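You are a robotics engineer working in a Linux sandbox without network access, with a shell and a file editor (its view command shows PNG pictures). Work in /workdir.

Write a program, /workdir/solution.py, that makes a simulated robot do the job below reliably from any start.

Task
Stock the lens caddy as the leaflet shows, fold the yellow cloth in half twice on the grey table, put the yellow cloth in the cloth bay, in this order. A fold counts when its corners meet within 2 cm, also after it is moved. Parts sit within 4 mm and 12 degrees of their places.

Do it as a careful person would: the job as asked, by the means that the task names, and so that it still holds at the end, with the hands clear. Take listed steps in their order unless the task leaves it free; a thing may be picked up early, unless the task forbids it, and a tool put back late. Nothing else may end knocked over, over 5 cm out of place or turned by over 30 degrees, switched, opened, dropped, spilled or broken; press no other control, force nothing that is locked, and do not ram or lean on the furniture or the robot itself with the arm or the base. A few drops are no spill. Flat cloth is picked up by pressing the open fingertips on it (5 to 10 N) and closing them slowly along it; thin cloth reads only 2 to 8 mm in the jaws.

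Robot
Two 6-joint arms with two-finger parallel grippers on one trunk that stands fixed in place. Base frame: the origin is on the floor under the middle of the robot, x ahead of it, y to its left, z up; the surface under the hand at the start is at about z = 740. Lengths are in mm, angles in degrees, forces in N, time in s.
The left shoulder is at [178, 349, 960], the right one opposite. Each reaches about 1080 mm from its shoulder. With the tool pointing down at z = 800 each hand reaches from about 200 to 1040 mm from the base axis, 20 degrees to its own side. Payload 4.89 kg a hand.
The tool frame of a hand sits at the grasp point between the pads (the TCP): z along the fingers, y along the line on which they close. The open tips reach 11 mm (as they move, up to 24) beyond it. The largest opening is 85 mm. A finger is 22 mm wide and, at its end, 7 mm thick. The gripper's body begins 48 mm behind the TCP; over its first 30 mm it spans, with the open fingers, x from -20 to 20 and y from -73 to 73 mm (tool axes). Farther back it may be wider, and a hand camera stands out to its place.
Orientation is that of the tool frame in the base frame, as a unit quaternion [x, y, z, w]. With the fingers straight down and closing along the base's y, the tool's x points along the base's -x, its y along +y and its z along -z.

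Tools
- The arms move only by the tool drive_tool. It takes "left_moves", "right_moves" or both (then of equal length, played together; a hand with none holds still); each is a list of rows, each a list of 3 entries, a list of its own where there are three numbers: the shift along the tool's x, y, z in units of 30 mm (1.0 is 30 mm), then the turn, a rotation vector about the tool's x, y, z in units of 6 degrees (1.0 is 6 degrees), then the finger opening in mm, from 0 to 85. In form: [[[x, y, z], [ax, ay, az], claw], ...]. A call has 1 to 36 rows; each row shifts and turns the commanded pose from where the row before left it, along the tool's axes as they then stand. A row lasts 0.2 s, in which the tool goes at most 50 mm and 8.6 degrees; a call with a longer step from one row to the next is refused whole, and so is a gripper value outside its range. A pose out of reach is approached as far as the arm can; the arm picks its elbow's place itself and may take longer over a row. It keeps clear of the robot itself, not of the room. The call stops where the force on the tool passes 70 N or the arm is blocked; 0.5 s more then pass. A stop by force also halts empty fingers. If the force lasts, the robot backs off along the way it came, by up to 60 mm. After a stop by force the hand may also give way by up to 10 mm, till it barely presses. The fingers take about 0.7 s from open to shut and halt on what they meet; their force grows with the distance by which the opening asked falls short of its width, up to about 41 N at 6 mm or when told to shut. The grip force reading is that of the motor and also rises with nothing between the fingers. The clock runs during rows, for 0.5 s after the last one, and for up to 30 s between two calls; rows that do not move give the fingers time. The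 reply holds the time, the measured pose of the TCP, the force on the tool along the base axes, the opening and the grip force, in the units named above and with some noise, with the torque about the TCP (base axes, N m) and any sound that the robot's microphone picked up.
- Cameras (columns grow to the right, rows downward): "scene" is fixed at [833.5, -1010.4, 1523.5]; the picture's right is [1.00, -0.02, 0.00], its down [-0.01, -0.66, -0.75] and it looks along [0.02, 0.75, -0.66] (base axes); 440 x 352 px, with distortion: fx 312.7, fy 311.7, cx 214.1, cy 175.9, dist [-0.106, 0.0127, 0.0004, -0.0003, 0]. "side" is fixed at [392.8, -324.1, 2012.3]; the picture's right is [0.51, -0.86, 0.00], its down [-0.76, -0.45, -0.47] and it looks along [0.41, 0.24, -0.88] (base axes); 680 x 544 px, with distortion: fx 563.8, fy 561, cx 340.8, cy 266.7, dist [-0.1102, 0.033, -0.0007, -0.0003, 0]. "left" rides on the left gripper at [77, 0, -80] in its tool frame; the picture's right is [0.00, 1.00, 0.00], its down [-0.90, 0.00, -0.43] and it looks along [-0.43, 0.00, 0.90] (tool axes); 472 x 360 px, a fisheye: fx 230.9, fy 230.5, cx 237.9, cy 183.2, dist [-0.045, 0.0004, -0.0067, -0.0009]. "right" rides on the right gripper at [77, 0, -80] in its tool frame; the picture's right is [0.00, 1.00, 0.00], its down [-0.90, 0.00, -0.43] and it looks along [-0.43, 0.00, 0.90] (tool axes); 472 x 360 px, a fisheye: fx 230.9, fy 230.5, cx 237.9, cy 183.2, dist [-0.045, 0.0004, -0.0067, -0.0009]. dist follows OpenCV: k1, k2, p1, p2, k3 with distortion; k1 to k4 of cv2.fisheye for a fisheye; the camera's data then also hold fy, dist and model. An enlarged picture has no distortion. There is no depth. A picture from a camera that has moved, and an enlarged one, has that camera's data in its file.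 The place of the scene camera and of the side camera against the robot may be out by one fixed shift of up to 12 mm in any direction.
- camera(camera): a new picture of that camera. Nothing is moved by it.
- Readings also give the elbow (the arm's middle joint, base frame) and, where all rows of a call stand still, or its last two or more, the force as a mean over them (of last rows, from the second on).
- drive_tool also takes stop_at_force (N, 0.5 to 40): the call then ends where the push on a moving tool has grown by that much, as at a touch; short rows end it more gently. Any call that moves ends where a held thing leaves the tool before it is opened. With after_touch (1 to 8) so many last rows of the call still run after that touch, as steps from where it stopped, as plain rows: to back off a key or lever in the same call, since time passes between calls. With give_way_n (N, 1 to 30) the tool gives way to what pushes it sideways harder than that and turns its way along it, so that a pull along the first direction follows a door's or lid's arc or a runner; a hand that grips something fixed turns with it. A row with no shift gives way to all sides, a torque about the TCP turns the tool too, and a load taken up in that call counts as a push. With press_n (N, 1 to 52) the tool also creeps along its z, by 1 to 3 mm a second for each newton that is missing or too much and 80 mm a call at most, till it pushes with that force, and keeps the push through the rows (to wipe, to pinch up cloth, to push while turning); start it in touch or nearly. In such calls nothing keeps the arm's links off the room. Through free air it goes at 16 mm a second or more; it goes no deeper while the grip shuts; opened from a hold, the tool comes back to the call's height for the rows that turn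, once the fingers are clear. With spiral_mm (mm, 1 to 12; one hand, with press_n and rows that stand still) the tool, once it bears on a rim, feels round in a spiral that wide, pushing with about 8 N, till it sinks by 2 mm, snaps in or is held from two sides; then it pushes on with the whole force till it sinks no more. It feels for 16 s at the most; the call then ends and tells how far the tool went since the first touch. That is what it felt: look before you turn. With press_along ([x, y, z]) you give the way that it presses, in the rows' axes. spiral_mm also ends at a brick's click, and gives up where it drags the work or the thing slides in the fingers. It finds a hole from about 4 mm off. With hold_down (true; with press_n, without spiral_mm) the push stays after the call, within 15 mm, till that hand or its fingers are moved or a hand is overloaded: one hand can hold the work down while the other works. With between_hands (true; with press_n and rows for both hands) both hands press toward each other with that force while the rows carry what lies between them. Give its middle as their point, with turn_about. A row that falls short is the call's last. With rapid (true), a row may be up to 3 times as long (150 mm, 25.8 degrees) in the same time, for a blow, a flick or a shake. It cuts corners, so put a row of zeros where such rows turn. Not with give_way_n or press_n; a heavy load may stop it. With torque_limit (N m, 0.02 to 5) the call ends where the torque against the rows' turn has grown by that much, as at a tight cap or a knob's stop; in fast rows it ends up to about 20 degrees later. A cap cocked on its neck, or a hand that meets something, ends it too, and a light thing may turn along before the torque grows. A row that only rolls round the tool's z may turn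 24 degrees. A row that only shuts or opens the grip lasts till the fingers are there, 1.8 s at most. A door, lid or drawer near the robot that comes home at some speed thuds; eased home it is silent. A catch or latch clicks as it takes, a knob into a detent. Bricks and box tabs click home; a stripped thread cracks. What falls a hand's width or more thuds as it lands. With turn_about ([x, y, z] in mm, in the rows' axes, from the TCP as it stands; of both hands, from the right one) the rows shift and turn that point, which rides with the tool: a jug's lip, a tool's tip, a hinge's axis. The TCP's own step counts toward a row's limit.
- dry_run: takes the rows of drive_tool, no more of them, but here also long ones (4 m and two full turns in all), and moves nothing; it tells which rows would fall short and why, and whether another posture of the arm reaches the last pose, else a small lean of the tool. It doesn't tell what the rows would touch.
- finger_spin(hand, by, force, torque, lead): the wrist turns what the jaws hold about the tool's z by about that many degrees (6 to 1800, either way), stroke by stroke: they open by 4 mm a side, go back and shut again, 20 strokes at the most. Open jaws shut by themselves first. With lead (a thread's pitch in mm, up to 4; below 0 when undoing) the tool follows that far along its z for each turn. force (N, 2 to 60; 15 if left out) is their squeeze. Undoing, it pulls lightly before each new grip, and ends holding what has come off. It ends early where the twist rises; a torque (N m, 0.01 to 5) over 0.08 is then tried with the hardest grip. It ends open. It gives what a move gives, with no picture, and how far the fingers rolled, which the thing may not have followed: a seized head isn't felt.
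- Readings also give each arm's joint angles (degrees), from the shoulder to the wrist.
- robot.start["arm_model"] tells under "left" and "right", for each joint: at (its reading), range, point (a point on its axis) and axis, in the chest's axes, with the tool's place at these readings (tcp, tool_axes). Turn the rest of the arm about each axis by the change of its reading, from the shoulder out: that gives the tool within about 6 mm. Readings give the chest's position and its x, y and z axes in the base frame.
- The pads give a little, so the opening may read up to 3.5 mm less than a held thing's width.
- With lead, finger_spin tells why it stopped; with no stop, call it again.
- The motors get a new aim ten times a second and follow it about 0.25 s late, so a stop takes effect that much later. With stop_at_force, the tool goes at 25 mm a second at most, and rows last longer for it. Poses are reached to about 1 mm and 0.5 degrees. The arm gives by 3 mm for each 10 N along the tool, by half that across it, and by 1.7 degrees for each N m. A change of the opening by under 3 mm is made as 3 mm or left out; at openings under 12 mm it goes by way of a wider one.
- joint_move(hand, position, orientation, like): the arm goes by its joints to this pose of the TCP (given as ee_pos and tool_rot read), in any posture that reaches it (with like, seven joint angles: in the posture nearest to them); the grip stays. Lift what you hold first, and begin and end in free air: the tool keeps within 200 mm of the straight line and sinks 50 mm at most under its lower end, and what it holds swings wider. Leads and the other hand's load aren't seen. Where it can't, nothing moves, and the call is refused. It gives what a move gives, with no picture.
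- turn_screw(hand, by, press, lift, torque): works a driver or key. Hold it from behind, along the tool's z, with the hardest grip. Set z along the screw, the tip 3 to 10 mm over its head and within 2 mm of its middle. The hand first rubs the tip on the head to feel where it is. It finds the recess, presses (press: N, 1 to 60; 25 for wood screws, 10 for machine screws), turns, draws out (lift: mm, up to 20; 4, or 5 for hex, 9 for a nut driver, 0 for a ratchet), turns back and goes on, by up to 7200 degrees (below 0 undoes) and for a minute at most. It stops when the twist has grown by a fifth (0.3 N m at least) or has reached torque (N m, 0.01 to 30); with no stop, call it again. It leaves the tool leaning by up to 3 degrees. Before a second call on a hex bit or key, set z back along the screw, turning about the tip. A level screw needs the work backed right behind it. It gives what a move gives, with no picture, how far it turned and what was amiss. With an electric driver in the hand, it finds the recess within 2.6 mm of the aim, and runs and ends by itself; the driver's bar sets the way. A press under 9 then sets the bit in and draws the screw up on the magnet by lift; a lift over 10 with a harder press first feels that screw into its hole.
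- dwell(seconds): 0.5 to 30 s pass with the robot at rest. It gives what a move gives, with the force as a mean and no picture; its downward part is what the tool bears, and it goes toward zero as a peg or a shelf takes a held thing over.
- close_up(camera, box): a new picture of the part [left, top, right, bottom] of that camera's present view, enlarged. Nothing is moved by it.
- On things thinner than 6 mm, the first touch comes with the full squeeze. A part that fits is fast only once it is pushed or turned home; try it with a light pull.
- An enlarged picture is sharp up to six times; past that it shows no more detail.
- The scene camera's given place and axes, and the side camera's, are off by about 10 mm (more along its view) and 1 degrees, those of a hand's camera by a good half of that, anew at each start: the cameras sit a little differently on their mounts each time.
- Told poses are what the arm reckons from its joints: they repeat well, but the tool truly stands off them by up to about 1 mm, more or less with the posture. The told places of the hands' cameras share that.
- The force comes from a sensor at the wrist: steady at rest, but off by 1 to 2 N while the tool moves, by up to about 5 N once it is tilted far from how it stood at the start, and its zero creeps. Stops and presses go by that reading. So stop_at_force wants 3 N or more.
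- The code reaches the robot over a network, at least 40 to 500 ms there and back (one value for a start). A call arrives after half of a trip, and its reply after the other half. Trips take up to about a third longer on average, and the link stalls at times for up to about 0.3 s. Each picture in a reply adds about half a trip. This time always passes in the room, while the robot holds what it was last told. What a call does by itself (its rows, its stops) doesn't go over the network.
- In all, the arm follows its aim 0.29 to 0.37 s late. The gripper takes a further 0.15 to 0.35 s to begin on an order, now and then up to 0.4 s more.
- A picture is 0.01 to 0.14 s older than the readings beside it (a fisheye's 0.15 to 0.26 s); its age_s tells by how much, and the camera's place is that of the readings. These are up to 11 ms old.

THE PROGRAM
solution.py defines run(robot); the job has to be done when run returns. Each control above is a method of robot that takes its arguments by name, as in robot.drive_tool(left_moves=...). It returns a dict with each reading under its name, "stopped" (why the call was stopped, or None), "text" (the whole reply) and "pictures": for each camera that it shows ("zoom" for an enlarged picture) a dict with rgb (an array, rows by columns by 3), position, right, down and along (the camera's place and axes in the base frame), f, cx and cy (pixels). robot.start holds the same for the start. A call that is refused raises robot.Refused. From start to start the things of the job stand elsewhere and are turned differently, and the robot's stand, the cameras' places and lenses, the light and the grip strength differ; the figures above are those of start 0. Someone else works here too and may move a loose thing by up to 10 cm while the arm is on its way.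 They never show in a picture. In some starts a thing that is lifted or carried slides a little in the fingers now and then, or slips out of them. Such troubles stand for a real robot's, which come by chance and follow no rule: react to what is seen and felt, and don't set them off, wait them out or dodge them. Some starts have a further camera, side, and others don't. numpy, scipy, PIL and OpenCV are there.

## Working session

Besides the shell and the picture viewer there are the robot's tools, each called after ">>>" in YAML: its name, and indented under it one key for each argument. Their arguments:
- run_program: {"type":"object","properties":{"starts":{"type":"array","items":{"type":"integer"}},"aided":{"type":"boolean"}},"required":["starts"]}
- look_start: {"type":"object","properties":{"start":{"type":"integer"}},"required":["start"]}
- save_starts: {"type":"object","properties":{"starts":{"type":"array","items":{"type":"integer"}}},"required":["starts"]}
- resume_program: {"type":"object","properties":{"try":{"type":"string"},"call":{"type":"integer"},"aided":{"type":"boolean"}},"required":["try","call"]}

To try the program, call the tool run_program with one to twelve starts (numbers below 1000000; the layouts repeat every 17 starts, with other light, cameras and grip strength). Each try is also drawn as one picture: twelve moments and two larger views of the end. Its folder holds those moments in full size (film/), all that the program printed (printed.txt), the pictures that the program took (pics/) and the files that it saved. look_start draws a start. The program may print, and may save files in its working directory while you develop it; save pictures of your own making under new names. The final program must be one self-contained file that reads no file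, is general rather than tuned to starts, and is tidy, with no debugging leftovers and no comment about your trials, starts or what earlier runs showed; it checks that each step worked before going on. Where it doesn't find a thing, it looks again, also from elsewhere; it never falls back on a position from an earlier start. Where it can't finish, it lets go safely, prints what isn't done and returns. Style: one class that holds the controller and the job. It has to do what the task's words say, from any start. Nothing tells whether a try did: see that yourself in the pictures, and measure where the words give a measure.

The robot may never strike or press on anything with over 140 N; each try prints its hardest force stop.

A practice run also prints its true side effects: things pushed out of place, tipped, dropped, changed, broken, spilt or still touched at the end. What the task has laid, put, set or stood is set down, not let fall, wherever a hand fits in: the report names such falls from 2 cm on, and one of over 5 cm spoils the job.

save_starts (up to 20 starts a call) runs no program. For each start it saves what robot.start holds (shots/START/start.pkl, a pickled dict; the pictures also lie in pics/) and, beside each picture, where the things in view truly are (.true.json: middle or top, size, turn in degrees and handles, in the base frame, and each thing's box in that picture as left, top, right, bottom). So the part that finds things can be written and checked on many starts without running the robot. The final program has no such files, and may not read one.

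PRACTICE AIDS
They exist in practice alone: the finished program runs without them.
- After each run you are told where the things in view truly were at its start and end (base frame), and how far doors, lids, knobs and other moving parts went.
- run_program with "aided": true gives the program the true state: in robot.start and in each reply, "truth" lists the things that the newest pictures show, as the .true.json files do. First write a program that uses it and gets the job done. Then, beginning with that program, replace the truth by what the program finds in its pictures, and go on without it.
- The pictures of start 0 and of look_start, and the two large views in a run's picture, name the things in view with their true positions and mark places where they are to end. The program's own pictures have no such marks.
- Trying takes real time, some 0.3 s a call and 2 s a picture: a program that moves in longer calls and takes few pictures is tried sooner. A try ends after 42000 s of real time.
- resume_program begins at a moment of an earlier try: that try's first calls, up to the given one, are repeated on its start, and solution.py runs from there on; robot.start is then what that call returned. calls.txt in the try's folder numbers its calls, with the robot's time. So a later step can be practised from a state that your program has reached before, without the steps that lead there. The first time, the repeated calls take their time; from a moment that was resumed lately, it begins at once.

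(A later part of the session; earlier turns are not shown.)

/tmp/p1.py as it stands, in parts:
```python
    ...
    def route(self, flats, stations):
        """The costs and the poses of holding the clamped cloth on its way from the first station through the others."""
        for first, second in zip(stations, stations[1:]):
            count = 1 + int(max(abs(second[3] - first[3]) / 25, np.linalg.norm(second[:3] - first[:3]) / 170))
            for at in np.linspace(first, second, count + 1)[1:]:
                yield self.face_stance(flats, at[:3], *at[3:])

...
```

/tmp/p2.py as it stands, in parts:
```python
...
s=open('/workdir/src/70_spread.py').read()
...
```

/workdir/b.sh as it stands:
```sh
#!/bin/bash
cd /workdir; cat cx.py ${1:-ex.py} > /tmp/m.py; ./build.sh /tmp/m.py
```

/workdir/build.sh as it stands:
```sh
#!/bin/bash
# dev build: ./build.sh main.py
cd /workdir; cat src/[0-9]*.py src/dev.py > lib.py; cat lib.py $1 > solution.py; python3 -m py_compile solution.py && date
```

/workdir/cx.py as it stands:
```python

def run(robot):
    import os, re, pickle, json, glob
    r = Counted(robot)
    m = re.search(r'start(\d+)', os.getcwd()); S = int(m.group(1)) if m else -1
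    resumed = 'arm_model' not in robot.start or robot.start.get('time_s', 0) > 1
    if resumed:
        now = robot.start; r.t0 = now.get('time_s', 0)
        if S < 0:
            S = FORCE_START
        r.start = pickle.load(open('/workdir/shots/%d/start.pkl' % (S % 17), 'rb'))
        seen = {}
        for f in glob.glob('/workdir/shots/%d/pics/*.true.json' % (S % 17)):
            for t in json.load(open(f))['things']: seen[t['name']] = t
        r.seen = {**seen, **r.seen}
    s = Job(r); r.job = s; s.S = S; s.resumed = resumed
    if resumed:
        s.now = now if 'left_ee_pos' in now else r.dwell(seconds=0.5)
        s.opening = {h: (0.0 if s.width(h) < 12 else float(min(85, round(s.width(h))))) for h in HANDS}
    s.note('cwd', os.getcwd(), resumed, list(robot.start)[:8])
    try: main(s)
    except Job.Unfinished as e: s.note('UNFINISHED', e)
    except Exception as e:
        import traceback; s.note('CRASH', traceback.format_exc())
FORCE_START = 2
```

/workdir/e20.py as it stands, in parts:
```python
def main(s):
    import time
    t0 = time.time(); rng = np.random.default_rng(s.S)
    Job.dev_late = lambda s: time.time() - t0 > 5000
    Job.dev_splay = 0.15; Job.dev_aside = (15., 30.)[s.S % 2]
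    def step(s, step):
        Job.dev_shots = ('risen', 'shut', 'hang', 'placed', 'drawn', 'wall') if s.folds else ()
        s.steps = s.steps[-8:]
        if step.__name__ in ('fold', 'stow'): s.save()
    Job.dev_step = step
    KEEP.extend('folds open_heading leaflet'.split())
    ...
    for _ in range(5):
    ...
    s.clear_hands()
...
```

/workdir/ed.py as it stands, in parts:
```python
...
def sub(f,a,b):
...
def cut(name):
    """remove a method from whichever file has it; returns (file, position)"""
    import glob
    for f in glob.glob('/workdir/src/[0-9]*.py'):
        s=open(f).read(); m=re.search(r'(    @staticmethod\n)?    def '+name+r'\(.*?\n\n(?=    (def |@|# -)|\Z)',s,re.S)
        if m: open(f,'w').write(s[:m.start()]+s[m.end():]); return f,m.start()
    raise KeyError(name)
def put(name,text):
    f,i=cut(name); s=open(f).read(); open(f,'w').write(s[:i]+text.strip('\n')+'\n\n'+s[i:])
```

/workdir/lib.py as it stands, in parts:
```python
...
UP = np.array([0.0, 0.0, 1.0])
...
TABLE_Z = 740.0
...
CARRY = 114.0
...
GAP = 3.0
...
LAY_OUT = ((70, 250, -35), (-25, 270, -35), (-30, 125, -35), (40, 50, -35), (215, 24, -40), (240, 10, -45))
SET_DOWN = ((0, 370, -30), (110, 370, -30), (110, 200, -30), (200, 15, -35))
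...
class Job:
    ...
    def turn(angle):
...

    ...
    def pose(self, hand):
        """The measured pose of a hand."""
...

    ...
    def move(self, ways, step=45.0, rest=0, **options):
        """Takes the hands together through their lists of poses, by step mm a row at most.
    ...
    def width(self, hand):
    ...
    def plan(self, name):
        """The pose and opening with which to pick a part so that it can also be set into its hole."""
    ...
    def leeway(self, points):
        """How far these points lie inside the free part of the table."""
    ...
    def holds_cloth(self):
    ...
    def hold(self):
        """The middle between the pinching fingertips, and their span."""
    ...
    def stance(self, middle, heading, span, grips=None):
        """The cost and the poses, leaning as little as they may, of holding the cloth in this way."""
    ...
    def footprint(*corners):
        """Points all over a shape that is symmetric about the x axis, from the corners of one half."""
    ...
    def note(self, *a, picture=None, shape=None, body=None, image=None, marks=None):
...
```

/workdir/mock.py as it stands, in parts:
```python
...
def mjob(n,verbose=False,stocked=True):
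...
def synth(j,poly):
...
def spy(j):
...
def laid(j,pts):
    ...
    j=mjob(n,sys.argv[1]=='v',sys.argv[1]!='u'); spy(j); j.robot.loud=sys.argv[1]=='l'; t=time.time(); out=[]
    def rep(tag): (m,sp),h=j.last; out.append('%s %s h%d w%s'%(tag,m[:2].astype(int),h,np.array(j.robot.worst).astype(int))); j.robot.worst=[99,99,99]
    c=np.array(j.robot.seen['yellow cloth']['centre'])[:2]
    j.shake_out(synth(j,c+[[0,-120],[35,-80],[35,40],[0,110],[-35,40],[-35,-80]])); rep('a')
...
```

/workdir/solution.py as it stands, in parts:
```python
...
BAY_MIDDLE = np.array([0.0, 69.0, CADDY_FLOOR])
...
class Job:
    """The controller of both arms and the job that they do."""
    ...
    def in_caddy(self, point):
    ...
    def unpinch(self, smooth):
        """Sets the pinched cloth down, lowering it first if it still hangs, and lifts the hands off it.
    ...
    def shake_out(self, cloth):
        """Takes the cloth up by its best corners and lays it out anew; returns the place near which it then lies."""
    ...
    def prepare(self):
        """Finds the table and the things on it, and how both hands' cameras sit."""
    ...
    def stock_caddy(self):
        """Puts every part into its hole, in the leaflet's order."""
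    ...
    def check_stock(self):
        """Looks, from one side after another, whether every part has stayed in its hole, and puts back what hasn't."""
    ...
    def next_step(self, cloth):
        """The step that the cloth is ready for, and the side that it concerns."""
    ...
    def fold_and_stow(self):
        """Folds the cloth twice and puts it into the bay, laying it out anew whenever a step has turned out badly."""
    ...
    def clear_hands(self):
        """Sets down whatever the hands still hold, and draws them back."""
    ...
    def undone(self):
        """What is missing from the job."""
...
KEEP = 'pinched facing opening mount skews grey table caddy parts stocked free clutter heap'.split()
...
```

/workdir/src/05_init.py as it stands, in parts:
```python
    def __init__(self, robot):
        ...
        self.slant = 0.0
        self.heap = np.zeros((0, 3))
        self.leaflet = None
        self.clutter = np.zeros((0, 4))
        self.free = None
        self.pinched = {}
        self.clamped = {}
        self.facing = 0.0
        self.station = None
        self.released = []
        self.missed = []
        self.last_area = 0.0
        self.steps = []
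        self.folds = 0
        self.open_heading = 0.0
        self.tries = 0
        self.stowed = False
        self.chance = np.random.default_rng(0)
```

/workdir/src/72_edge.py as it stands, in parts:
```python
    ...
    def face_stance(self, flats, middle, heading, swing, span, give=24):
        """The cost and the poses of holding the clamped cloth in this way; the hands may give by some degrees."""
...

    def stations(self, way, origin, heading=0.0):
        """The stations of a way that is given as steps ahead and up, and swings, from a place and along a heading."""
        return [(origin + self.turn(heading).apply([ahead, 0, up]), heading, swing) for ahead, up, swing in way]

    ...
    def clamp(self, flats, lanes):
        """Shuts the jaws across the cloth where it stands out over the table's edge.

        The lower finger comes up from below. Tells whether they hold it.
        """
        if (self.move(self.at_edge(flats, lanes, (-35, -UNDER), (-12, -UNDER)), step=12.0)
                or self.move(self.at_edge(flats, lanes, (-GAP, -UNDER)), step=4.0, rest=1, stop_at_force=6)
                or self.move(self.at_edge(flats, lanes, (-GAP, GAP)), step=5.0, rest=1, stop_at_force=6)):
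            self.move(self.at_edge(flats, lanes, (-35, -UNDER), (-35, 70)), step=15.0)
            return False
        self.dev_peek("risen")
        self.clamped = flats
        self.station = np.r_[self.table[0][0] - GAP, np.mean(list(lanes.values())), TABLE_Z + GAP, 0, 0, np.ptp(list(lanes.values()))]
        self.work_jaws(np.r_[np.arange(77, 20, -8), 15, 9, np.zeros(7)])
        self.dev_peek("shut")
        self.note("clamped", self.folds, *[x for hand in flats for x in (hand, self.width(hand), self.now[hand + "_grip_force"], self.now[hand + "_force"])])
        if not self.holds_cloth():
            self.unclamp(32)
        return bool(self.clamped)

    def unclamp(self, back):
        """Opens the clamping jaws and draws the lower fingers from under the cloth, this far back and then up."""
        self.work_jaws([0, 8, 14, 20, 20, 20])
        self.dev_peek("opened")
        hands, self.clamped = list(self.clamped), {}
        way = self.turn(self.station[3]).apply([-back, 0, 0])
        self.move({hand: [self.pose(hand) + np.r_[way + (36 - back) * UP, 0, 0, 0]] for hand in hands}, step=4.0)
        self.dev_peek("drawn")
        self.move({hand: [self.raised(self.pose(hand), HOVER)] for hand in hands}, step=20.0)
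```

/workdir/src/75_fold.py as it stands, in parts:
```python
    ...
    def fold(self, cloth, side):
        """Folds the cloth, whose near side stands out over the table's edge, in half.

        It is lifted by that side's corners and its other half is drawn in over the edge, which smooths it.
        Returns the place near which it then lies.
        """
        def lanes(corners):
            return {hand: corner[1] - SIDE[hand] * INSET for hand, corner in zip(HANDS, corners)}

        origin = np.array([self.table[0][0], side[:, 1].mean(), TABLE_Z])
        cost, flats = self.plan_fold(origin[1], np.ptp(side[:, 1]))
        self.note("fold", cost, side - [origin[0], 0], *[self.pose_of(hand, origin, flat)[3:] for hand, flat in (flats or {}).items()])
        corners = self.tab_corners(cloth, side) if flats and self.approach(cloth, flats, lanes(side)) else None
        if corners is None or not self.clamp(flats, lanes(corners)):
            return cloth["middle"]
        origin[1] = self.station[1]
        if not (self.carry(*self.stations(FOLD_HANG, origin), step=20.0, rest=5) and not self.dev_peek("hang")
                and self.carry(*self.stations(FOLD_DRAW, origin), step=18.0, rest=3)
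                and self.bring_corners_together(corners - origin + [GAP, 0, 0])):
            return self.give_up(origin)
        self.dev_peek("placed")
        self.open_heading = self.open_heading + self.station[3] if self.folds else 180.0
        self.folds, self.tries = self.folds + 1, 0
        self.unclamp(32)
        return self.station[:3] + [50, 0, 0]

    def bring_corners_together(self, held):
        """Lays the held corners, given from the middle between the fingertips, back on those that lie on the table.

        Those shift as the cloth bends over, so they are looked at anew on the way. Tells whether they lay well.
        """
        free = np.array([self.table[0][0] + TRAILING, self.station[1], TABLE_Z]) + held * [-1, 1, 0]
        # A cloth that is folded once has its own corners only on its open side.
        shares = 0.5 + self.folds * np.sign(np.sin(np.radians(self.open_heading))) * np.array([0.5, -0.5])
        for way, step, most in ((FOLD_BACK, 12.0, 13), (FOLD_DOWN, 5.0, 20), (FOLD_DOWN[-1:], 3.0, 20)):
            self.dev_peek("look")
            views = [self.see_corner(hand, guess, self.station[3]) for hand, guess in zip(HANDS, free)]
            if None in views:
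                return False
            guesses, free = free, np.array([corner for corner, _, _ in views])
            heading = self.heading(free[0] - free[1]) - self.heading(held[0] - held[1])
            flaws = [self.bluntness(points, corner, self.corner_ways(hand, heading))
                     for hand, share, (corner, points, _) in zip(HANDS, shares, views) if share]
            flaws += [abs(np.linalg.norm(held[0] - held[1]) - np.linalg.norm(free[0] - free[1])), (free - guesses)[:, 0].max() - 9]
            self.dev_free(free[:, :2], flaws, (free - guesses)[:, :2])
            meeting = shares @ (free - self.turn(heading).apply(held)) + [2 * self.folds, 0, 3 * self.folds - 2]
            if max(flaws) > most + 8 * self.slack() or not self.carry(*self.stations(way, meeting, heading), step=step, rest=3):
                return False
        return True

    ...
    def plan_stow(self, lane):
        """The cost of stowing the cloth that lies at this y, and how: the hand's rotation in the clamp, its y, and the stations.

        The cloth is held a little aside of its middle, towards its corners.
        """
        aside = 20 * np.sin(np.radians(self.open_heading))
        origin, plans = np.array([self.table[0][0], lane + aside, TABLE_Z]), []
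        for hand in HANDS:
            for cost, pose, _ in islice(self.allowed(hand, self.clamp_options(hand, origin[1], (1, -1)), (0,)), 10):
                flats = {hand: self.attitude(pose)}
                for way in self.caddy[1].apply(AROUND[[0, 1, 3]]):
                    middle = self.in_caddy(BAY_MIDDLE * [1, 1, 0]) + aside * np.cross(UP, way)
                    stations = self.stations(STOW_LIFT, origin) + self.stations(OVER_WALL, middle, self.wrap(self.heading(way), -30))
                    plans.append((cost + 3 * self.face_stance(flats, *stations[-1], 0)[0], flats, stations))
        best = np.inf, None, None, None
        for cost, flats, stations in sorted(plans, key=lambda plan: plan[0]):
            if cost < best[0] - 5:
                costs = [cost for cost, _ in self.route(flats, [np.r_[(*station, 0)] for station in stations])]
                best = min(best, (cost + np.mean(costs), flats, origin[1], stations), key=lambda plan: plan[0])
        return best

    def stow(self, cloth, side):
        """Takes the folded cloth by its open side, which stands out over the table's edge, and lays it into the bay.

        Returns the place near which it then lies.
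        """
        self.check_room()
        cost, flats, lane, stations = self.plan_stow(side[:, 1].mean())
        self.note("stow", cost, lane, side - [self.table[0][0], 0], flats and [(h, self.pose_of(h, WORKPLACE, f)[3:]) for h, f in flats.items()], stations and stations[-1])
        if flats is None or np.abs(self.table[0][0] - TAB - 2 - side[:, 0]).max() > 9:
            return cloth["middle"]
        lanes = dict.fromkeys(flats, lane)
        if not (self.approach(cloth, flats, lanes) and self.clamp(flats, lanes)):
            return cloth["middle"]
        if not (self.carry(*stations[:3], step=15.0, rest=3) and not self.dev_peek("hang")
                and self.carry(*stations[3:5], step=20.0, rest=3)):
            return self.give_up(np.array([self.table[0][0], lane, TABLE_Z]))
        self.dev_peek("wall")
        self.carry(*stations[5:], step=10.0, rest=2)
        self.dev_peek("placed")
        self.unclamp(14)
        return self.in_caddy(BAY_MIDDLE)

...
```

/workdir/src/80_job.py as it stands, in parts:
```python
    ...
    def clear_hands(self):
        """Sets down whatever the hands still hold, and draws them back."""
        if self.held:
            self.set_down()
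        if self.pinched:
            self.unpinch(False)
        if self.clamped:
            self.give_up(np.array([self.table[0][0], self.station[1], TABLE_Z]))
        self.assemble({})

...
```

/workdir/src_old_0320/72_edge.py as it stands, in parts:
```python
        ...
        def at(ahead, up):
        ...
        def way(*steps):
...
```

```bash
cd /workdir && grep -n "def " src/72_edge.py && python3 - <<'E'
from ed import *
sub('72_edge.py','''    def stations(self''','''    def route(self, flats, stations):
        """The costs and the poses of holding the clamped cloth on its way from the first station through the others."""
        return [self.face_stance(flats, at[:3], *at[3:]) for at in self.stages(stations)]

    def carry(self, *stations, **options):
        """Takes the clamped cloth through stations of middle, heading and swing; tells whether it got there."""
        stations = [self.station, *(np.r_[(*station, self.station[5])] for station in stations)]
        ways = [poses for _, poses in self.route(self.clamped, stations)]
        if None in ways:
            self.note("NO FACE STANCE", stations)
            return False
        self.station = stations[-1]
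        return not self.move({hand: [way[hand] for way in ways] for hand in self.clamped}, **options) and self.holds_cloth()

    def stations(self''')
put('bring','''
    @staticmethod
    def stages(stations):
        """The stations after the first, with more between them; closest together where things on the table are near."""
        stages = []
        for first, second in zip(stations, stations[1:]):
            apart = 55 if min(first[2], second[2]) < TABLE_Z + CARRY else 170
            count = 1 + int(max(abs(second[3] - first[3]) / 25, np.linalg.norm(second[:3] - first[:3]) / apart))
            stages += list(np.linspace(first, second, count + 1)[1:])
        return stages

    def bring(self, *stations, **options):
        """Carries the pinched cloth through stations of middle, heading and span; tells whether it got there."""
        middle, span = self.hold()
        stages = self.stages([np.r_[station] for station in ((middle, self.facing, span), *stations)])
        ways = [self.stance(at[:3], *at[3:])[1] for at in stages]
        if None in ways:
            self.note("NO STANCE", stations)
            return False
        stopped = self.move({hand: [way[hand] for way in ways] for hand in self.pinched}, **options)
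        self.facing = stages[-1][3] + np.mean([self.pose(hand)[3] - ways[-1][hand][3] for hand in self.pinched]) * bool(stopped)
        return not stopped and self.holds_cloth()
''')
E
./b.sh e20.py; (timeout 560 python3 mock2.py q 0 1 2 3 4 > /tmp/m0.txt 2>&1 &) ; timeout 560 python3 mock2.py q 7 8 9 11 12 > /tmp/m1.txt 2>&1; sleep 5; cat /tmp/m0.txt /tmp/m1.txt | tr -s ' '
```

```text
3:    def find_edge(self):
24:    def slide(self, cloth, place, along, moves):
58:    def draw_in(self, cloth, side):
64:    def best_lane(self, cloth, side, shape):
80:    def offer(self, cloth, side):
105:    def face_pose(self, hand, flat, place, heading=0.0, swing=0.0, tilt=0.0, opening=0.0):
117:    def clamp_options(self, hand, y, sides):
126:    def face_stance(self, flats, middle, heading, swing, span, give=24):
135:    def stations(self, way, origin, heading=0.0):
139:    def work_jaws(self, openings):
149:    def at_edge(self, flats, lanes, *steps):
154:    def approach(self, cloth, flats, lanes):
161:    def clamp(self, flats, lanes):
181:    def unclamp(self, back):
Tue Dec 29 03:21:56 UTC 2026
0|[ 602 -640]|cpu 9 sim 288|offer -260 w[99 99 99]|giveup w[95 -3 -6]|in w[99 53 -1]|turn -260 w[99 99 99]|fold1 c0 w[99 99 11]|offer -259 w[99 89 99]|fold2 c8 oh279 w[43 99 0]|offer -259 w[52 99 99]|stow c17 [('l', 97, 7, -42)] h-106 1s w[29 5 4]
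1|[ 452 -740]|cpu 8 sim 316|offer -160 w[99 99 99]|giveup w[58 27 -2]|in w[58 67 78]|turn -159 w[99 99 85]|fold1 c8 w[58 99 -2]|offer -120 w[57 90 27]|fold2 c16 oh99 w[43 99 5]|offer -119 w[51 99 24]|stow c10 [('l', -90, 0, 38)] h75 1s w[99 3 25]
2|[ 502 -740]|cpu 9 sim 310|offer -200 w[99 99 99]|giveup w[99 0 0]|in w[99 56 16]|turn -199 w[99 99 23]|fold1 c4 w[78 99 0]|offer -199 w[99 99 35]|fold2 c12 oh260 w[43 99 4]|offer -199 w[51 99 52]|stow c10 [('l', 90, 0, -38)] h-91 1s w[97 3 7]
3|[ 552 -640]|cpu 6 sim 292|offer -260 w[99 99 99]|giveup w[98 -3 -1]|in w[96 53 -1]|turn -260 w[99 99 99]|fold1 c0 w[99 99 22]|offer -260 w[99 92 60]|fold2 c8 oh80 w[43 99 25]|offer -260 w[52 99 65]|stow c10 [('l', -90, 0, 38)] h-4 0s w[99 4 5]
4|[ 402 -690]|cpu 9 sim 313|offer -100 w[99 99 99]|giveup w[57 36 -3]|in w[57 78 99]|turn -99 w[99 99 99]|fold1 c4 w[57 99 -3]|offer -79 w[58 99 19]|fold2 c16 oh279 w[43 99 2]|offer -80 w[51 99 4]|stow c11 [('l', -90, 0, 38)] h91 1s w[99 3 28]
7|[ 402 -790]|cpu 8 sim 317|offer -140 w[99 99 99]|giveup w[ 53 -11 -2]|in w[65 84 68]|turn -139 w[99 87 99]|fold1 c19 w[55 56 -2]|offer -80 w[54 35 22]|fold2 c16 oh80 w[43 46 2]|offer -80 w[51 55 59]|stow c10 [('l', 90, 0, -38)] h-92 1s w[99 3 7]
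8|[ 452 -640]|cpu 9 sim 314|offer -120 w[99 99 99]|giveup w[57 -3 0]|in w[57 53 99]|turn -119 w[99 99 99]|fold1 c4 w[57 99 0]|offer -119 w[58 99 43]|fold2 c16 oh279 w[43 99 5]|offer -120 w[51 99 23]|stow c11 [('l', -90, 0, 38)] h68 1s w[99 3 27]
9|[ 452 -790]|cpu 7 sim 316|offer -220 w[99 99 99]|giveup w[32 0 -1]|in w[30 63 55]|turn -219 w[99 69 42]|fold1 c31 w[49 55 -1]|offer -160 w[46 40 33]|fold2 c30 oh99 w[43 62 7]|offer -160 w[47 59 19]|stow c10 [('l', -90, 0, 38)] h98 1s w[99 3 1]
11|[ 502 -740]|cpu 7 sim 313|offer -240 w[99 99 99]|giveup w[57 1 0]|in w[59 57 -2]|turn -239 w[99 80 0]|fold1 c8 w[58 99 0]|offer -240 w[57 99 37]|fold2 c14 oh80 w[38 99 5]|offer -240 w[42 99 60]|stow c11 [('l', -90, 0, 38)] h-16 0s w[97 2 2]
12|[ 552 -790]|cpu 8 sim 283|offer -260 w[99 99 99]|giveup w[98 -3 -1]|in w[96 52 -1]|turn -260 w[99 99 99]|fold1 c0 w[99 99 22]|offer -259 w[99 99 60]|fold2 c8 oh279 w[43 99 26]|offer -259 w[52 99 68]|stow c17 [('l', -90, 0, 38)] h34 1s w[78 2 0]
```

```bash
cd /workdir && python3 - <<'E'
from ed import *
put('route','''
    def route(self, flats, stations, span):
        """The costs and the poses of holding the clamped cloth on its way from the first station through the others."""
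        return [self.face_stance(flats, at[:3], *at[3:], span) for at in self.stages([np.r_[station] for station in stations])]
''')
put('carry','''
    def carry(self, *stations, **options):
        """Takes the clamped cloth through stations of middle, heading and swing; tells whether it got there."""
        ways = [poses for _, poses in self.route(self.clamped, (self.station, *stations), self.span)]
        if None in ways:
            self.note("NO FACE STANCE", stations)
            return False
        self.station = stations[-1]
        return not self.move({hand: [way[hand] for way in ways] for hand in self.clamped}, **options) and self.holds_cloth()
''')
sub('72_edge.py','''        self.station = np.r_[self.table[0][0] - GAP, np.mean(list(lanes.values())), TABLE_Z + GAP, 0, 0, np.ptp(list(lanes.values()))]
''','''        self.station = np.array([self.table[0][0] - GAP, np.mean(list(lanes.values())), TABLE_Z + GAP]), 0.0, 0.0
        self.span = np.ptp(list(lanes.values()))
''')
sub('72_edge.py','self.turn(self.station[3])','self.turn(self.station[1])')
sub('05_init.py','        self.station = None\n','        self.station = None\n        self.span = 0.0\n')
sub('75_fold.py','        origin[1] = self.station[1]\n','        origin[1] = self.station[0][1]\n')
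sub('75_fold.py','self.open_heading + self.station[3]','self.open_heading + self.station[1]')
sub('75_fold.py','return self.station[:3] + [50, 0, 0]','return self.station[0] + [50, 0, 0]')
sub('75_fold.py','TRAILING, self.station[1], TABLE_Z]','TRAILING, self.station[0][1], TABLE_Z]')
sub('75_fold.py','guess, self.station[3])','guess, self.station[1])')
sub('75_fold.py','self.route(flats, [np.r_[(*station, 0)] for station in stations])]','self.route(flats, stations, 0)]')
sub('75_fold.py','''self.bring_corners_together(corners - origin + [GAP, 0, 0])):
            return self.give_up(origin)''','''self.bring_corners_together(corners - origin + [GAP, 0, 0])):
            return self.give_up()''')
sub('75_fold.py','''            return self.give_up(np.array([self.table[0][0], lane, TABLE_Z]))''','''            return self.give_up()''')
sub('80_job.py','self.give_up(np.array([self.table[0][0], self.station[1], TABLE_Z]))','self.give_up()')
put('give_up','''
    def give_up(self):
        """Lays the clamped cloth down behind the table's edge, where there is most room; returns the place near which it then lies."""
        self.tries += 1
        self.note("GIVE UP", *[self.width(hand) for hand in self.clamped])
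        way, plans = LAY_OUT if len(self.clamped) > 1 and self.holds_cloth() else SET_DOWN, []
        for lane in range(-300, 41, 40):
            stations = self.stations(way, np.array([self.table[0][0], lane, TABLE_Z]))
            room = self.leeway(stations[-1][0] + self.footprint((10, 140), (-150, 140))).min()
            costs = [min(cost, 300) for cost, _ in self.route(self.clamped, stations, self.span)]
            plans.append((np.mean(costs) + max(costs) / 2 + abs(lane - self.station[0][1]) / 30 + max(0, 20 - room), stations))
        for station in min(plans, key=lambda plan: plan[0])[1]:
            self.carry(station, step=15.0)
        self.unclamp(0)
        return self.station[0] - [100, 0, 0]
''')
E
grep -n "station\[" src/*.py | grep -v "station\[[01]\]"; ./b.sh e20.py; (timeout 560 python3 mock2.py q 0 1 2 3 4 > /tmp/m0.txt 2>&1 &) ; timeout 560 python3 mock2.py q 7 8 9 11 12 > /tmp/m1.txt 2>&1; sleep 9; cat /tmp/m0.txt /tmp/m1.txt | tr -s ' '
```

```text
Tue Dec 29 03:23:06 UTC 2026
0|[ 602 -640]|cpu 11 sim 288|offer -260 w[99 99 99]|giveup w[99 -2 -4]|in w[99 53 -1]|turn -260 w[99 99 99]|fold1 c0 w[99 99 11]|offer -259 w[99 89 99]|fold2 c8 oh279 w[43 99 0]|offer -259 w[52 99 99]|stow c17 [('l', 97, 7, -42)] h-106 1s w[29 5 4]
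1|[ 452 -740]|cpu 11 sim 316|offer -160 w[99 99 99]|giveup w[58 11 -2]|in w[58 57 67]|turn -159 w[99 99 85]|fold1 c8 w[58 99 -2]|offer -120 w[57 90 27]|fold2 c16 oh99 w[43 99 5]|offer -119 w[51 99 24]|stow c10 [('l', -90, 0, 38)] h75 1s w[99 3 25]
2|[ 502 -740]|cpu 11 sim 311|offer -200 w[99 99 99]|giveup w[99 1 0]|in w[99 51 27]|turn -199 w[99 99 23]|fold1 c4 w[78 99 0]|offer -199 w[99 99 35]|fold2 c12 oh260 w[43 99 4]|offer -199 w[51 99 52]|stow c10 [('l', 90, 0, -38)] h-91 1s w[97 3 7]
3|[ 552 -640]|cpu 8 sim 292|offer -260 w[99 99 99]|giveup w[98 -3 -1]|in w[96 53 -1]|turn -260 w[99 99 99]|fold1 c0 w[99 99 22]|offer -260 w[99 92 60]|fold2 c8 oh80 w[43 99 25]|offer -260 w[52 99 65]|stow c10 [('l', -90, 0, 38)] h-4 0s w[99 4 5]
4|[ 402 -690]|cpu 11 sim 313|offer -100 w[99 99 99]|giveup w[57 36 -3]|in w[57 78 99]|turn -99 w[99 99 99]|fold1 c4 w[57 99 -3]|offer -79 w[58 99 19]|fold2 c16 oh279 w[43 99 2]|offer -80 w[51 99 4]|stow c11 [('l', -90, 0, 38)] h91 1s w[99 3 28]
7|[ 402 -790]|cpu 11 sim 316|offer -140 w[99 99 99]|giveup w[55 14 -2]|in w[47 95 99]|turn -139 w[99 87 99]|fold1 c19 w[55 56 -2]|offer -80 w[54 35 22]|fold2 c16 oh80 w[43 46 2]|offer -80 w[51 55 59]|stow c10 [('l', 90, 0, -38)] h-92 1s w[99 3 7]
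8|[ 452 -640]|cpu 11 sim 314|offer -120 w[99 99 99]|giveup w[57 -1 0]|in w[57 54 89]|turn -119 w[99 99 99]|fold1 c4 w[57 99 0]|offer -119 w[58 99 43]|fold2 c16 oh279 w[43 99 5]|offer -120 w[51 99 23]|stow c11 [('l', -90, 0, 38)] h68 1s w[99 3 27]
9|[ 452 -790]|cpu 11 sim 316|offer -220 w[99 99 99]|giveup w[49 -4 -1]|in w[51 44 50]|turn -219 w[99 69 42]|fold1 c31 w[49 55 -1]|offer -160 w[46 40 33]|fold2 c30 oh99 w[43 62 7]|offer -160 w[47 59 19]|stow c10 [('l', -90, 0, 38)] h98 0s w[99 3 1]
11|[ 502 -740]|cpu 9 sim 313|offer -240 w[99 99 99]|giveup w[57 0 0]|in w[62 56 0]|turn -239 w[99 80 0]|fold1 c8 w[58 99 0]|offer -240 w[57 99 37]|fold2 c14 oh80 w[38 99 5]|offer -240 w[42 99 60]|stow c11 [('l', -90, 0, 38)] h-16 0s w[97 2 2]
12|[ 552 -790]|cpu 12 sim 283|offer -260 w[99 99 99]|giveup w[89 -3 -1]|in w[91 53 -1]|turn -260 w[99 99 99]|fold1 c0 w[99 99 22]|offer -259 w[99 99 60]|fold2 c8 oh279 w[43 99 26]|offer -259 w[52 99 68]|stow c17 [('l', -90, 0, 38)] h34 1s w[78 2 0]
```

```bash
cd /workdir && cat > e21.py <<'E'
def main(s):
    import time
    t0 = time.time()
    Job.dev_late = lambda s: time.time() - t0 > 6600
    Job.dev_splay = 0.15
    def step(s, step):
        Job.dev_shots = ('shut', 'placed', 'drawn') if s.folds == 2 else ()
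        if step.__name__ in ('fold', 'stow'): s.save()
    Job.dev_step = step
    KEEP.extend('folds open_heading leaflet'.split())
    s.prepare(); s.stock_caddy(); s.check_stock(); s.note('STOCKED', len(s.stocked), s.now['time_s'])
    for _ in range(5):
        try: s.fold_and_stow(); s.note('DONE'); s.pairs('DONE'); s.shot('done', s.in_caddy(BAY_MIDDLE), 300); s.check_stock(); break
        except Job.Unfinished as e: s.note('UNFINISHED', e)
        except Exception:
            import traceback; s.note('CRASH', traceback.format_exc())
            if s.pinched: s.unpinch(False)
            if s.clamped: s.give_up()
        if s.dev_late(): break
    s.clear_hands()
    s.note('END', s.undone())
E
cat > mock3.py <<'E'
from mock import *
# next_step + shake_out smoke test
for n in map(int,sys.argv[1:]):
    j=mjob(n); spy(j); j.dev_side=lambda *a:None; e=j.table[0][0]; out=[]; t=time.time()
    rect=lambda x0,x1,y,w:np.array([[x0,y+w/2],[x0,y-w/2],[x1,y-w/2],[x1,y+w/2]])
    for folds,q,last in ((0,rect(e+25,e+273,-200,248),[]),(0,rect(e-15,e+233,-200,248),[]),(0,rect(e-15,e+233,-200,248),[j.offer]),(1,rect(e+35,e+164,-200,258),[]),(1,rect(e-18,e+240,-200,129),[j.offer]),(2,rect(e+35,e+165,-200,131),[]),(2,rect(e-18,e+112,-200,131),[j.offer]),(2,rect(e-18,e+122,-200,131),[j.offer])):
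        j.folds=folds; j.steps=last; j.open_heading=180.; out.append(j.next_step(synth(j,q))[0].__name__)
    j.folds=0
    c=np.array(j.robot.seen['yellow cloth']['centre'])[:2]
    def rep(tag): (m,sp),h=j.last; out.append('%s %s h%d w%s'%(tag,m[:2].astype(int),h,np.array(j.robot.worst).astype(int))); j.robot.worst=[99,99,99]
    j.shake_out(synth(j,c+[[0,-120],[35,-80],[35,40],[0,110],[-35,40],[-35,-80]])); rep('a')
    j.shake_out(synth(j,laid(j,[[15,125],[-235,125],[-235,-125],[-100,-125],[15,-60]]))); rep('b')
    j.shake_out(synth(j,laid(j,[[0,125],[-235,125],[-235,-125],[-20,-125],[0,-105]]))); rep('edge')
    j.folds=2; j.shake_out(synth(j,j.in_caddy(BAY_MIDDLE)[:2]+j.caddy[1].apply([[65,65,0],[65,-65,0],[-65,-65,0],[-65,65,0]])[:,:2])); rep('out')
    print(n,'cpu %d'%(time.time()-t),*out,sep='|',flush=True)
E
./b.sh e21.py; (python3 mock3.py 0 1 2 3 4 5 6 7 > /tmp/m0.txt 2>&1 &); python3 mock3.py 8 9 10 11 12 13 14 15 16 > /tmp/m1.txt 2>&1; sleep 5; cat /tmp/m0.txt /tmp/m1.txt | tr -s ' '; python3 -m pyflakes solution.py 2>/dev/null | head
```

```text
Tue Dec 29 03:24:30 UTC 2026
0|cpu 13|offer|draw_in|fold|offer|fold|offer|stow|shake_out|a [ 858 -119] h0 w[27 2 2]|b [ 860 -220] h0 w[30 -5 1]|edge [ 861 -240] h0 w[27 -5 0]|out [ 727 -327] h-90 w[99 6 2]
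1|cpu 14|offer|draw_in|fold|offer|fold|offer|stow|shake_out|a [ 708 -139] h0 w[25 8 5]|b [ 708 -140] h0 w[20 0 72]|edge [ 710 -139] h0 w[27 3 37]|out [ 577 -344] h270 w[99 9 0]
2|cpu 14|offer|draw_in|fold|offer|fold|offer|stow|shake_out|a [ 758 -119] h0 w[25 2 8]|b [ 758 -140] h0 w[20 0 28]|edge [ 761 -139] h0 w[27 6 24]|out [ 627 -332] h-89 w[99 3 9]
3|cpu 15|offer|draw_in|fold|offer|fold|offer|stow|shake_out|a [ 810 -120] h0 w[20 5 10]|b [ 810 -280] h0 w[32 -4 1]|edge [ 810 -280] h0 w[22 -4 0]|out [ 677 -280] h-89 w[99 9 2]
4|cpu 15|offer|draw_in|fold|offer|fold|offer|stow|shake_out|a [660 -69] h0 w[20 1 91]|b [660 -89] h0 w[30 -1 61]|edge [660 -89] h0 w[27 0 21]|out [ 466 -113] h209 w[99 11 0]
5|cpu 14|offer|draw_in|fold|offer|fold|offer|stow|shake_out|a [810 -99] h0 w[20 1 2]|b [ 808 -140] h0 w[20 0 0]|edge [ 811 -140] h0 w[27 6 9]|out [ 676 -332] h-90 w[99 3 -1]
6|cpu 14|offer|draw_in|fold|offer|fold|offer|stow|shake_out|a [ 810 -170] h0 w[20 4 2]|b [ 810 -269] h0 w[26 -4 3]|edge [ 810 -270] h0 w[23 -4 5]|out [ 676 -378] h-89 w[99 11 -3]
7|cpu 14|offer|draw_in|fold|offer|fold|offer|stow|shake_out|a [ 659 -149] h0 w[15 1 27]|b [ 658 -190] h0 w[22 2 9]|edge [ 661 -190] h0 w[27 9 5]|out [ 526 -370] h270 w[99 6 0]
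8|cpu 15|offer|draw_in|fold|offer|fold|offer|stow|shake_out|a [710 -40] h0 w[20 7 93]|b [ 710 -219] h0 w[30 -5 25]|edge [ 711 -220] h0 w[27 -6 8]|out [ 577 -232] h-89 w[99 3 4]
9|cpu 12|offer|draw_in|fold|offer|fold|offer|stow|shake_out|a [ 709 -290] h0 w[ 18 -2 -100]|b [ 711 -389] h0 w[30 2 1]|edge [ 709 -370] h0 w[25 1 -5]|out [ 577 -466] h270 w[99 6 3]
10|cpu 14|offer|draw_in|fold|offer|fold|offer|stow|shake_out|a [758 -99] h0 w[20 0 13]|b [ 760 -139] h0 w[22 0 25]|edge [ 761 -139] h0 w[27 6 24]|out [ 626 -320] h-90 w[99 3 4]
11|cpu 15|offer|draw_in|fold|offer|fold|offer|stow|shake_out|a [ 759 -239] h0 w[15 0 0]|b [ 761 -299] h0 w[36 -4 3]|edge [ 761 -300] h0 w[32 -4 3]|out [626 -56] h-90 w[99 10 2]
12|cpu 15|offer|draw_in|fold|offer|fold|offer|stow|shake_out|a [ 808 -289] h0 w[22 3 1]|b [ 811 -289] h0 w[29 -5 0]|edge [ 811 -290] h0 w[32 -5 1]|out [ 676 -358] h-90 w[99 13 2]
13|cpu 13|offer|draw_in|fold|offer|fold|offer|stow|shake_out|a [810 -70] h0 w[20 1 5]|b [810 -90] h0 w[23 -1 -1]|edge [810 -89] h0 w[26 1 5]|out [ 677 -282] h270 w[99 5 2]
14|cpu 14|offer|draw_in|fold|offer|fold|offer|stow|shake_out|a [810 -99] h0 w[20 1 0]|b [ 808 -139] h0 w[20 0 0]|edge [ 811 -140] h0 w[27 6 9]|out [ 676 -331] h-90 w[99 2 4]
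15|cpu 13|offer|draw_in|fold|offer|fold|offer|stow|shake_out|a [ 808 -270] h0 w[22 2 1]|b [ 811 -270] h0 w[31 -4 6]|edge [ 810 -269] h0 w[ 23 -15 4]|out [ 676 -394] h-90 w[99 12 0]
16|cpu 14|offer|draw_in|fold|offer|fold|offer|stow|shake_out|a [760 -69] h0 w[20 1 29]|b [760 -90] h0 w[25 -1 23]|edge [760 -89] h0 w[25 1 49]|out [ 627 -294] h-90 w[99 4 0]
```

```bash
cd /workdir && ls && cat b.sh && wc -l solution.py src/*.py && tail -60 solution.py
```

```text
__pycache__
at.sh
b.sh
base.py
build.sh
cal0.py
cal1.py
cal2.py
cx.py
dec.py
dec2.py
devlib.py
e0.py
e1.py
e10.py
e11.py
e12.py
e13.py
e14.py
e15.py
e16.py
e17.py
e18.py
e19.py
e2.py
e20.py
e21.py
e3.py
e4.py
e5.py
e6.py
e7.py
e8.py
e9.py
ed.py
ex.py
ex_stock.py
lg.sh
lib.py
mock.py
mock2.py
mock3.py
mont.py
mounts005.pkl
pics
runs
seq.py
sh2.sh
shots
show.sh
solution.py
sq.py
src
src_old_0130
src_old_0320
src_old_1900
src_old_2120
src_old_2150
start0
t1.py
t10.py
t11.py
t12.py
t13.py
t2.py
t20.py
t21.py
t22.py
t23.py
t24.py
t25.py
t26.py
t27.py
t3.py
t30.py
t31.py
t32.py
t33.py
t34.py
t35.py
t36.py
t4.py
t40.py
t41.py
t42.py
t43.py
t44.py
t45.py
t46.py
t5.py
t50.py
t51.py
t6.py
t60.py
t61.py
t62.py
t63.py
t64.py
t65.py
t66.py
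t7.py
t70.py
t71.py
t72.py
t73.py
t74.py
t75.py
t8.py
t9.py
v.py
#!/bin/bash
cd /workdir; cat cx.py ${1:-ex.py} > /tmp/m.py; ./build.sh /tmp/m.py
  2698 solution.py
   146 src/00_head.py
    41 src/05_init.py
   197 src/10_motion.py
    44 src/15_room.py
   239 src/20_camera.py
    66 src/25_table.py
    92 src/30_caddy.py
    63 src/40_shapes.py
   215 src/45_spot.py
   317 src/50_stock.py
    56 src/55_arms.py
   171 src/60_cloth_see.py
   225 src/65_cloth_hands.py
   144 src/70_spread.py
   204 src/72_edge.py
   173 src/75_fold.py
   120 src/80_job.py
   139 src/dev.py
  5350 total
def _peek(s, tag):
    if tag in s.dev_shots or 'all' in s.dev_shots:
        for h in HANDS:
            if np.abs(s.pose(h) - HOME[h]).max() > 50:
                p = s.look(h); s.note(tag + '_' + h, image=p['rgb']); mid = s.tips(h)
        s.shot(tag, mid + [40, 0, 0], 380, ('scene',))
    s.cl(tag); s.pairs(tag)
Job.dev_peek = _peek
def _side(s, side, flaws):
    if s.truth('yellow cloth'): s.note('SIDE', side, np.array(flaws), 'true', np.linalg.norm(s.tq()[None, :, :2] - side[:, None], axis=-1).min(1))
def _free(s, corners, misses, shifts):
    if not s.truth('yellow cloth'): return s.note('free corners', s.folds, 'blunt', np.array(misses), 'shifts', shifts)
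    q = s.tq(); s.note('free corners', s.folds, 'blunt', np.array(misses), 'shifts', shifts, 'err', *[(q[np.argsort(np.linalg.norm(q[:, :2] - c, axis=1))[:1 + s.folds]] - np.r_[c, 740]) for c in corners])
Job.dev_side, Job.dev_free = _side, _free

def run(robot):
    import os, re, pickle, json, glob
    r = Counted(robot)
    m = re.search(r'start(\d+)', os.getcwd()); S = int(m.group(1)) if m else -1
    resumed = 'arm_model' not in robot.start or robot.start.get('time_s', 0) > 1
    if resumed:
        now = robot.start; r.t0 = now.get('time_s', 0)
        if S < 0:
            S = FORCE_START
        r.start = pickle.load(open('/workdir/shots/%d/start.pkl' % (S % 17), 'rb'))
        seen = {}
        for f in glob.glob('/workdir/shots/%d/pics/*.true.json' % (S % 17)):
            for t in json.load(open(f))['things']: seen[t['name']] = t
        r.seen = {**seen, **r.seen}
    s = Job(r); r.job = s; s.S = S; s.resumed = resumed
    if resumed:
        s.now = now if 'left_ee_pos' in now else r.dwell(seconds=0.5)
        s.opening = {h: (0.0 if s.width(h) < 12 else float(min(85, round(s.width(h))))) for h in HANDS}
    s.note('cwd', os.getcwd(), resumed, list(robot.start)[:8])
    try: main(s)
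    except Job.Unfinished as e: s.note('UNFINISHED', e)
    except Exception as e:
        import traceback; s.note('CRASH', traceback.format_exc())
FORCE_START = 2
def main(s):
    import time
    t0 = time.time()
    Job.dev_late = lambda s: time.time() - t0 > 6600
    Job.dev_splay = 0.15
    def step(s, step):
        Job.dev_shots = ('shut', 'placed', 'drawn') if s.folds == 2 else ()
        if step.__name__ in ('fold', 'stow'): s.save()
    Job.dev_step = step
    KEEP.extend('folds open_heading leaflet'.split())
    s.prepare(); s.stock_caddy(); s.check_stock(); s.note('STOCKED', len(s.stocked), s.now['time_s'])
    for _ in range(5):
        try: s.fold_and_stow(); s.note('DONE'); s.pairs('DONE'); s.shot('done', s.in_caddy(BAY_MIDDLE), 300); s.check_stock(); break
        except Job.Unfinished as e: s.note('UNFINISHED', e)
        except Exception:
            import traceback; s.note('CRASH', traceback.format_exc())
            if s.pinched: s.unpinch(False)
            if s.clamped: s.give_up()
        if s.dev_late(): break
    s.clear_hands()
    s.note('END', s.undone())
```

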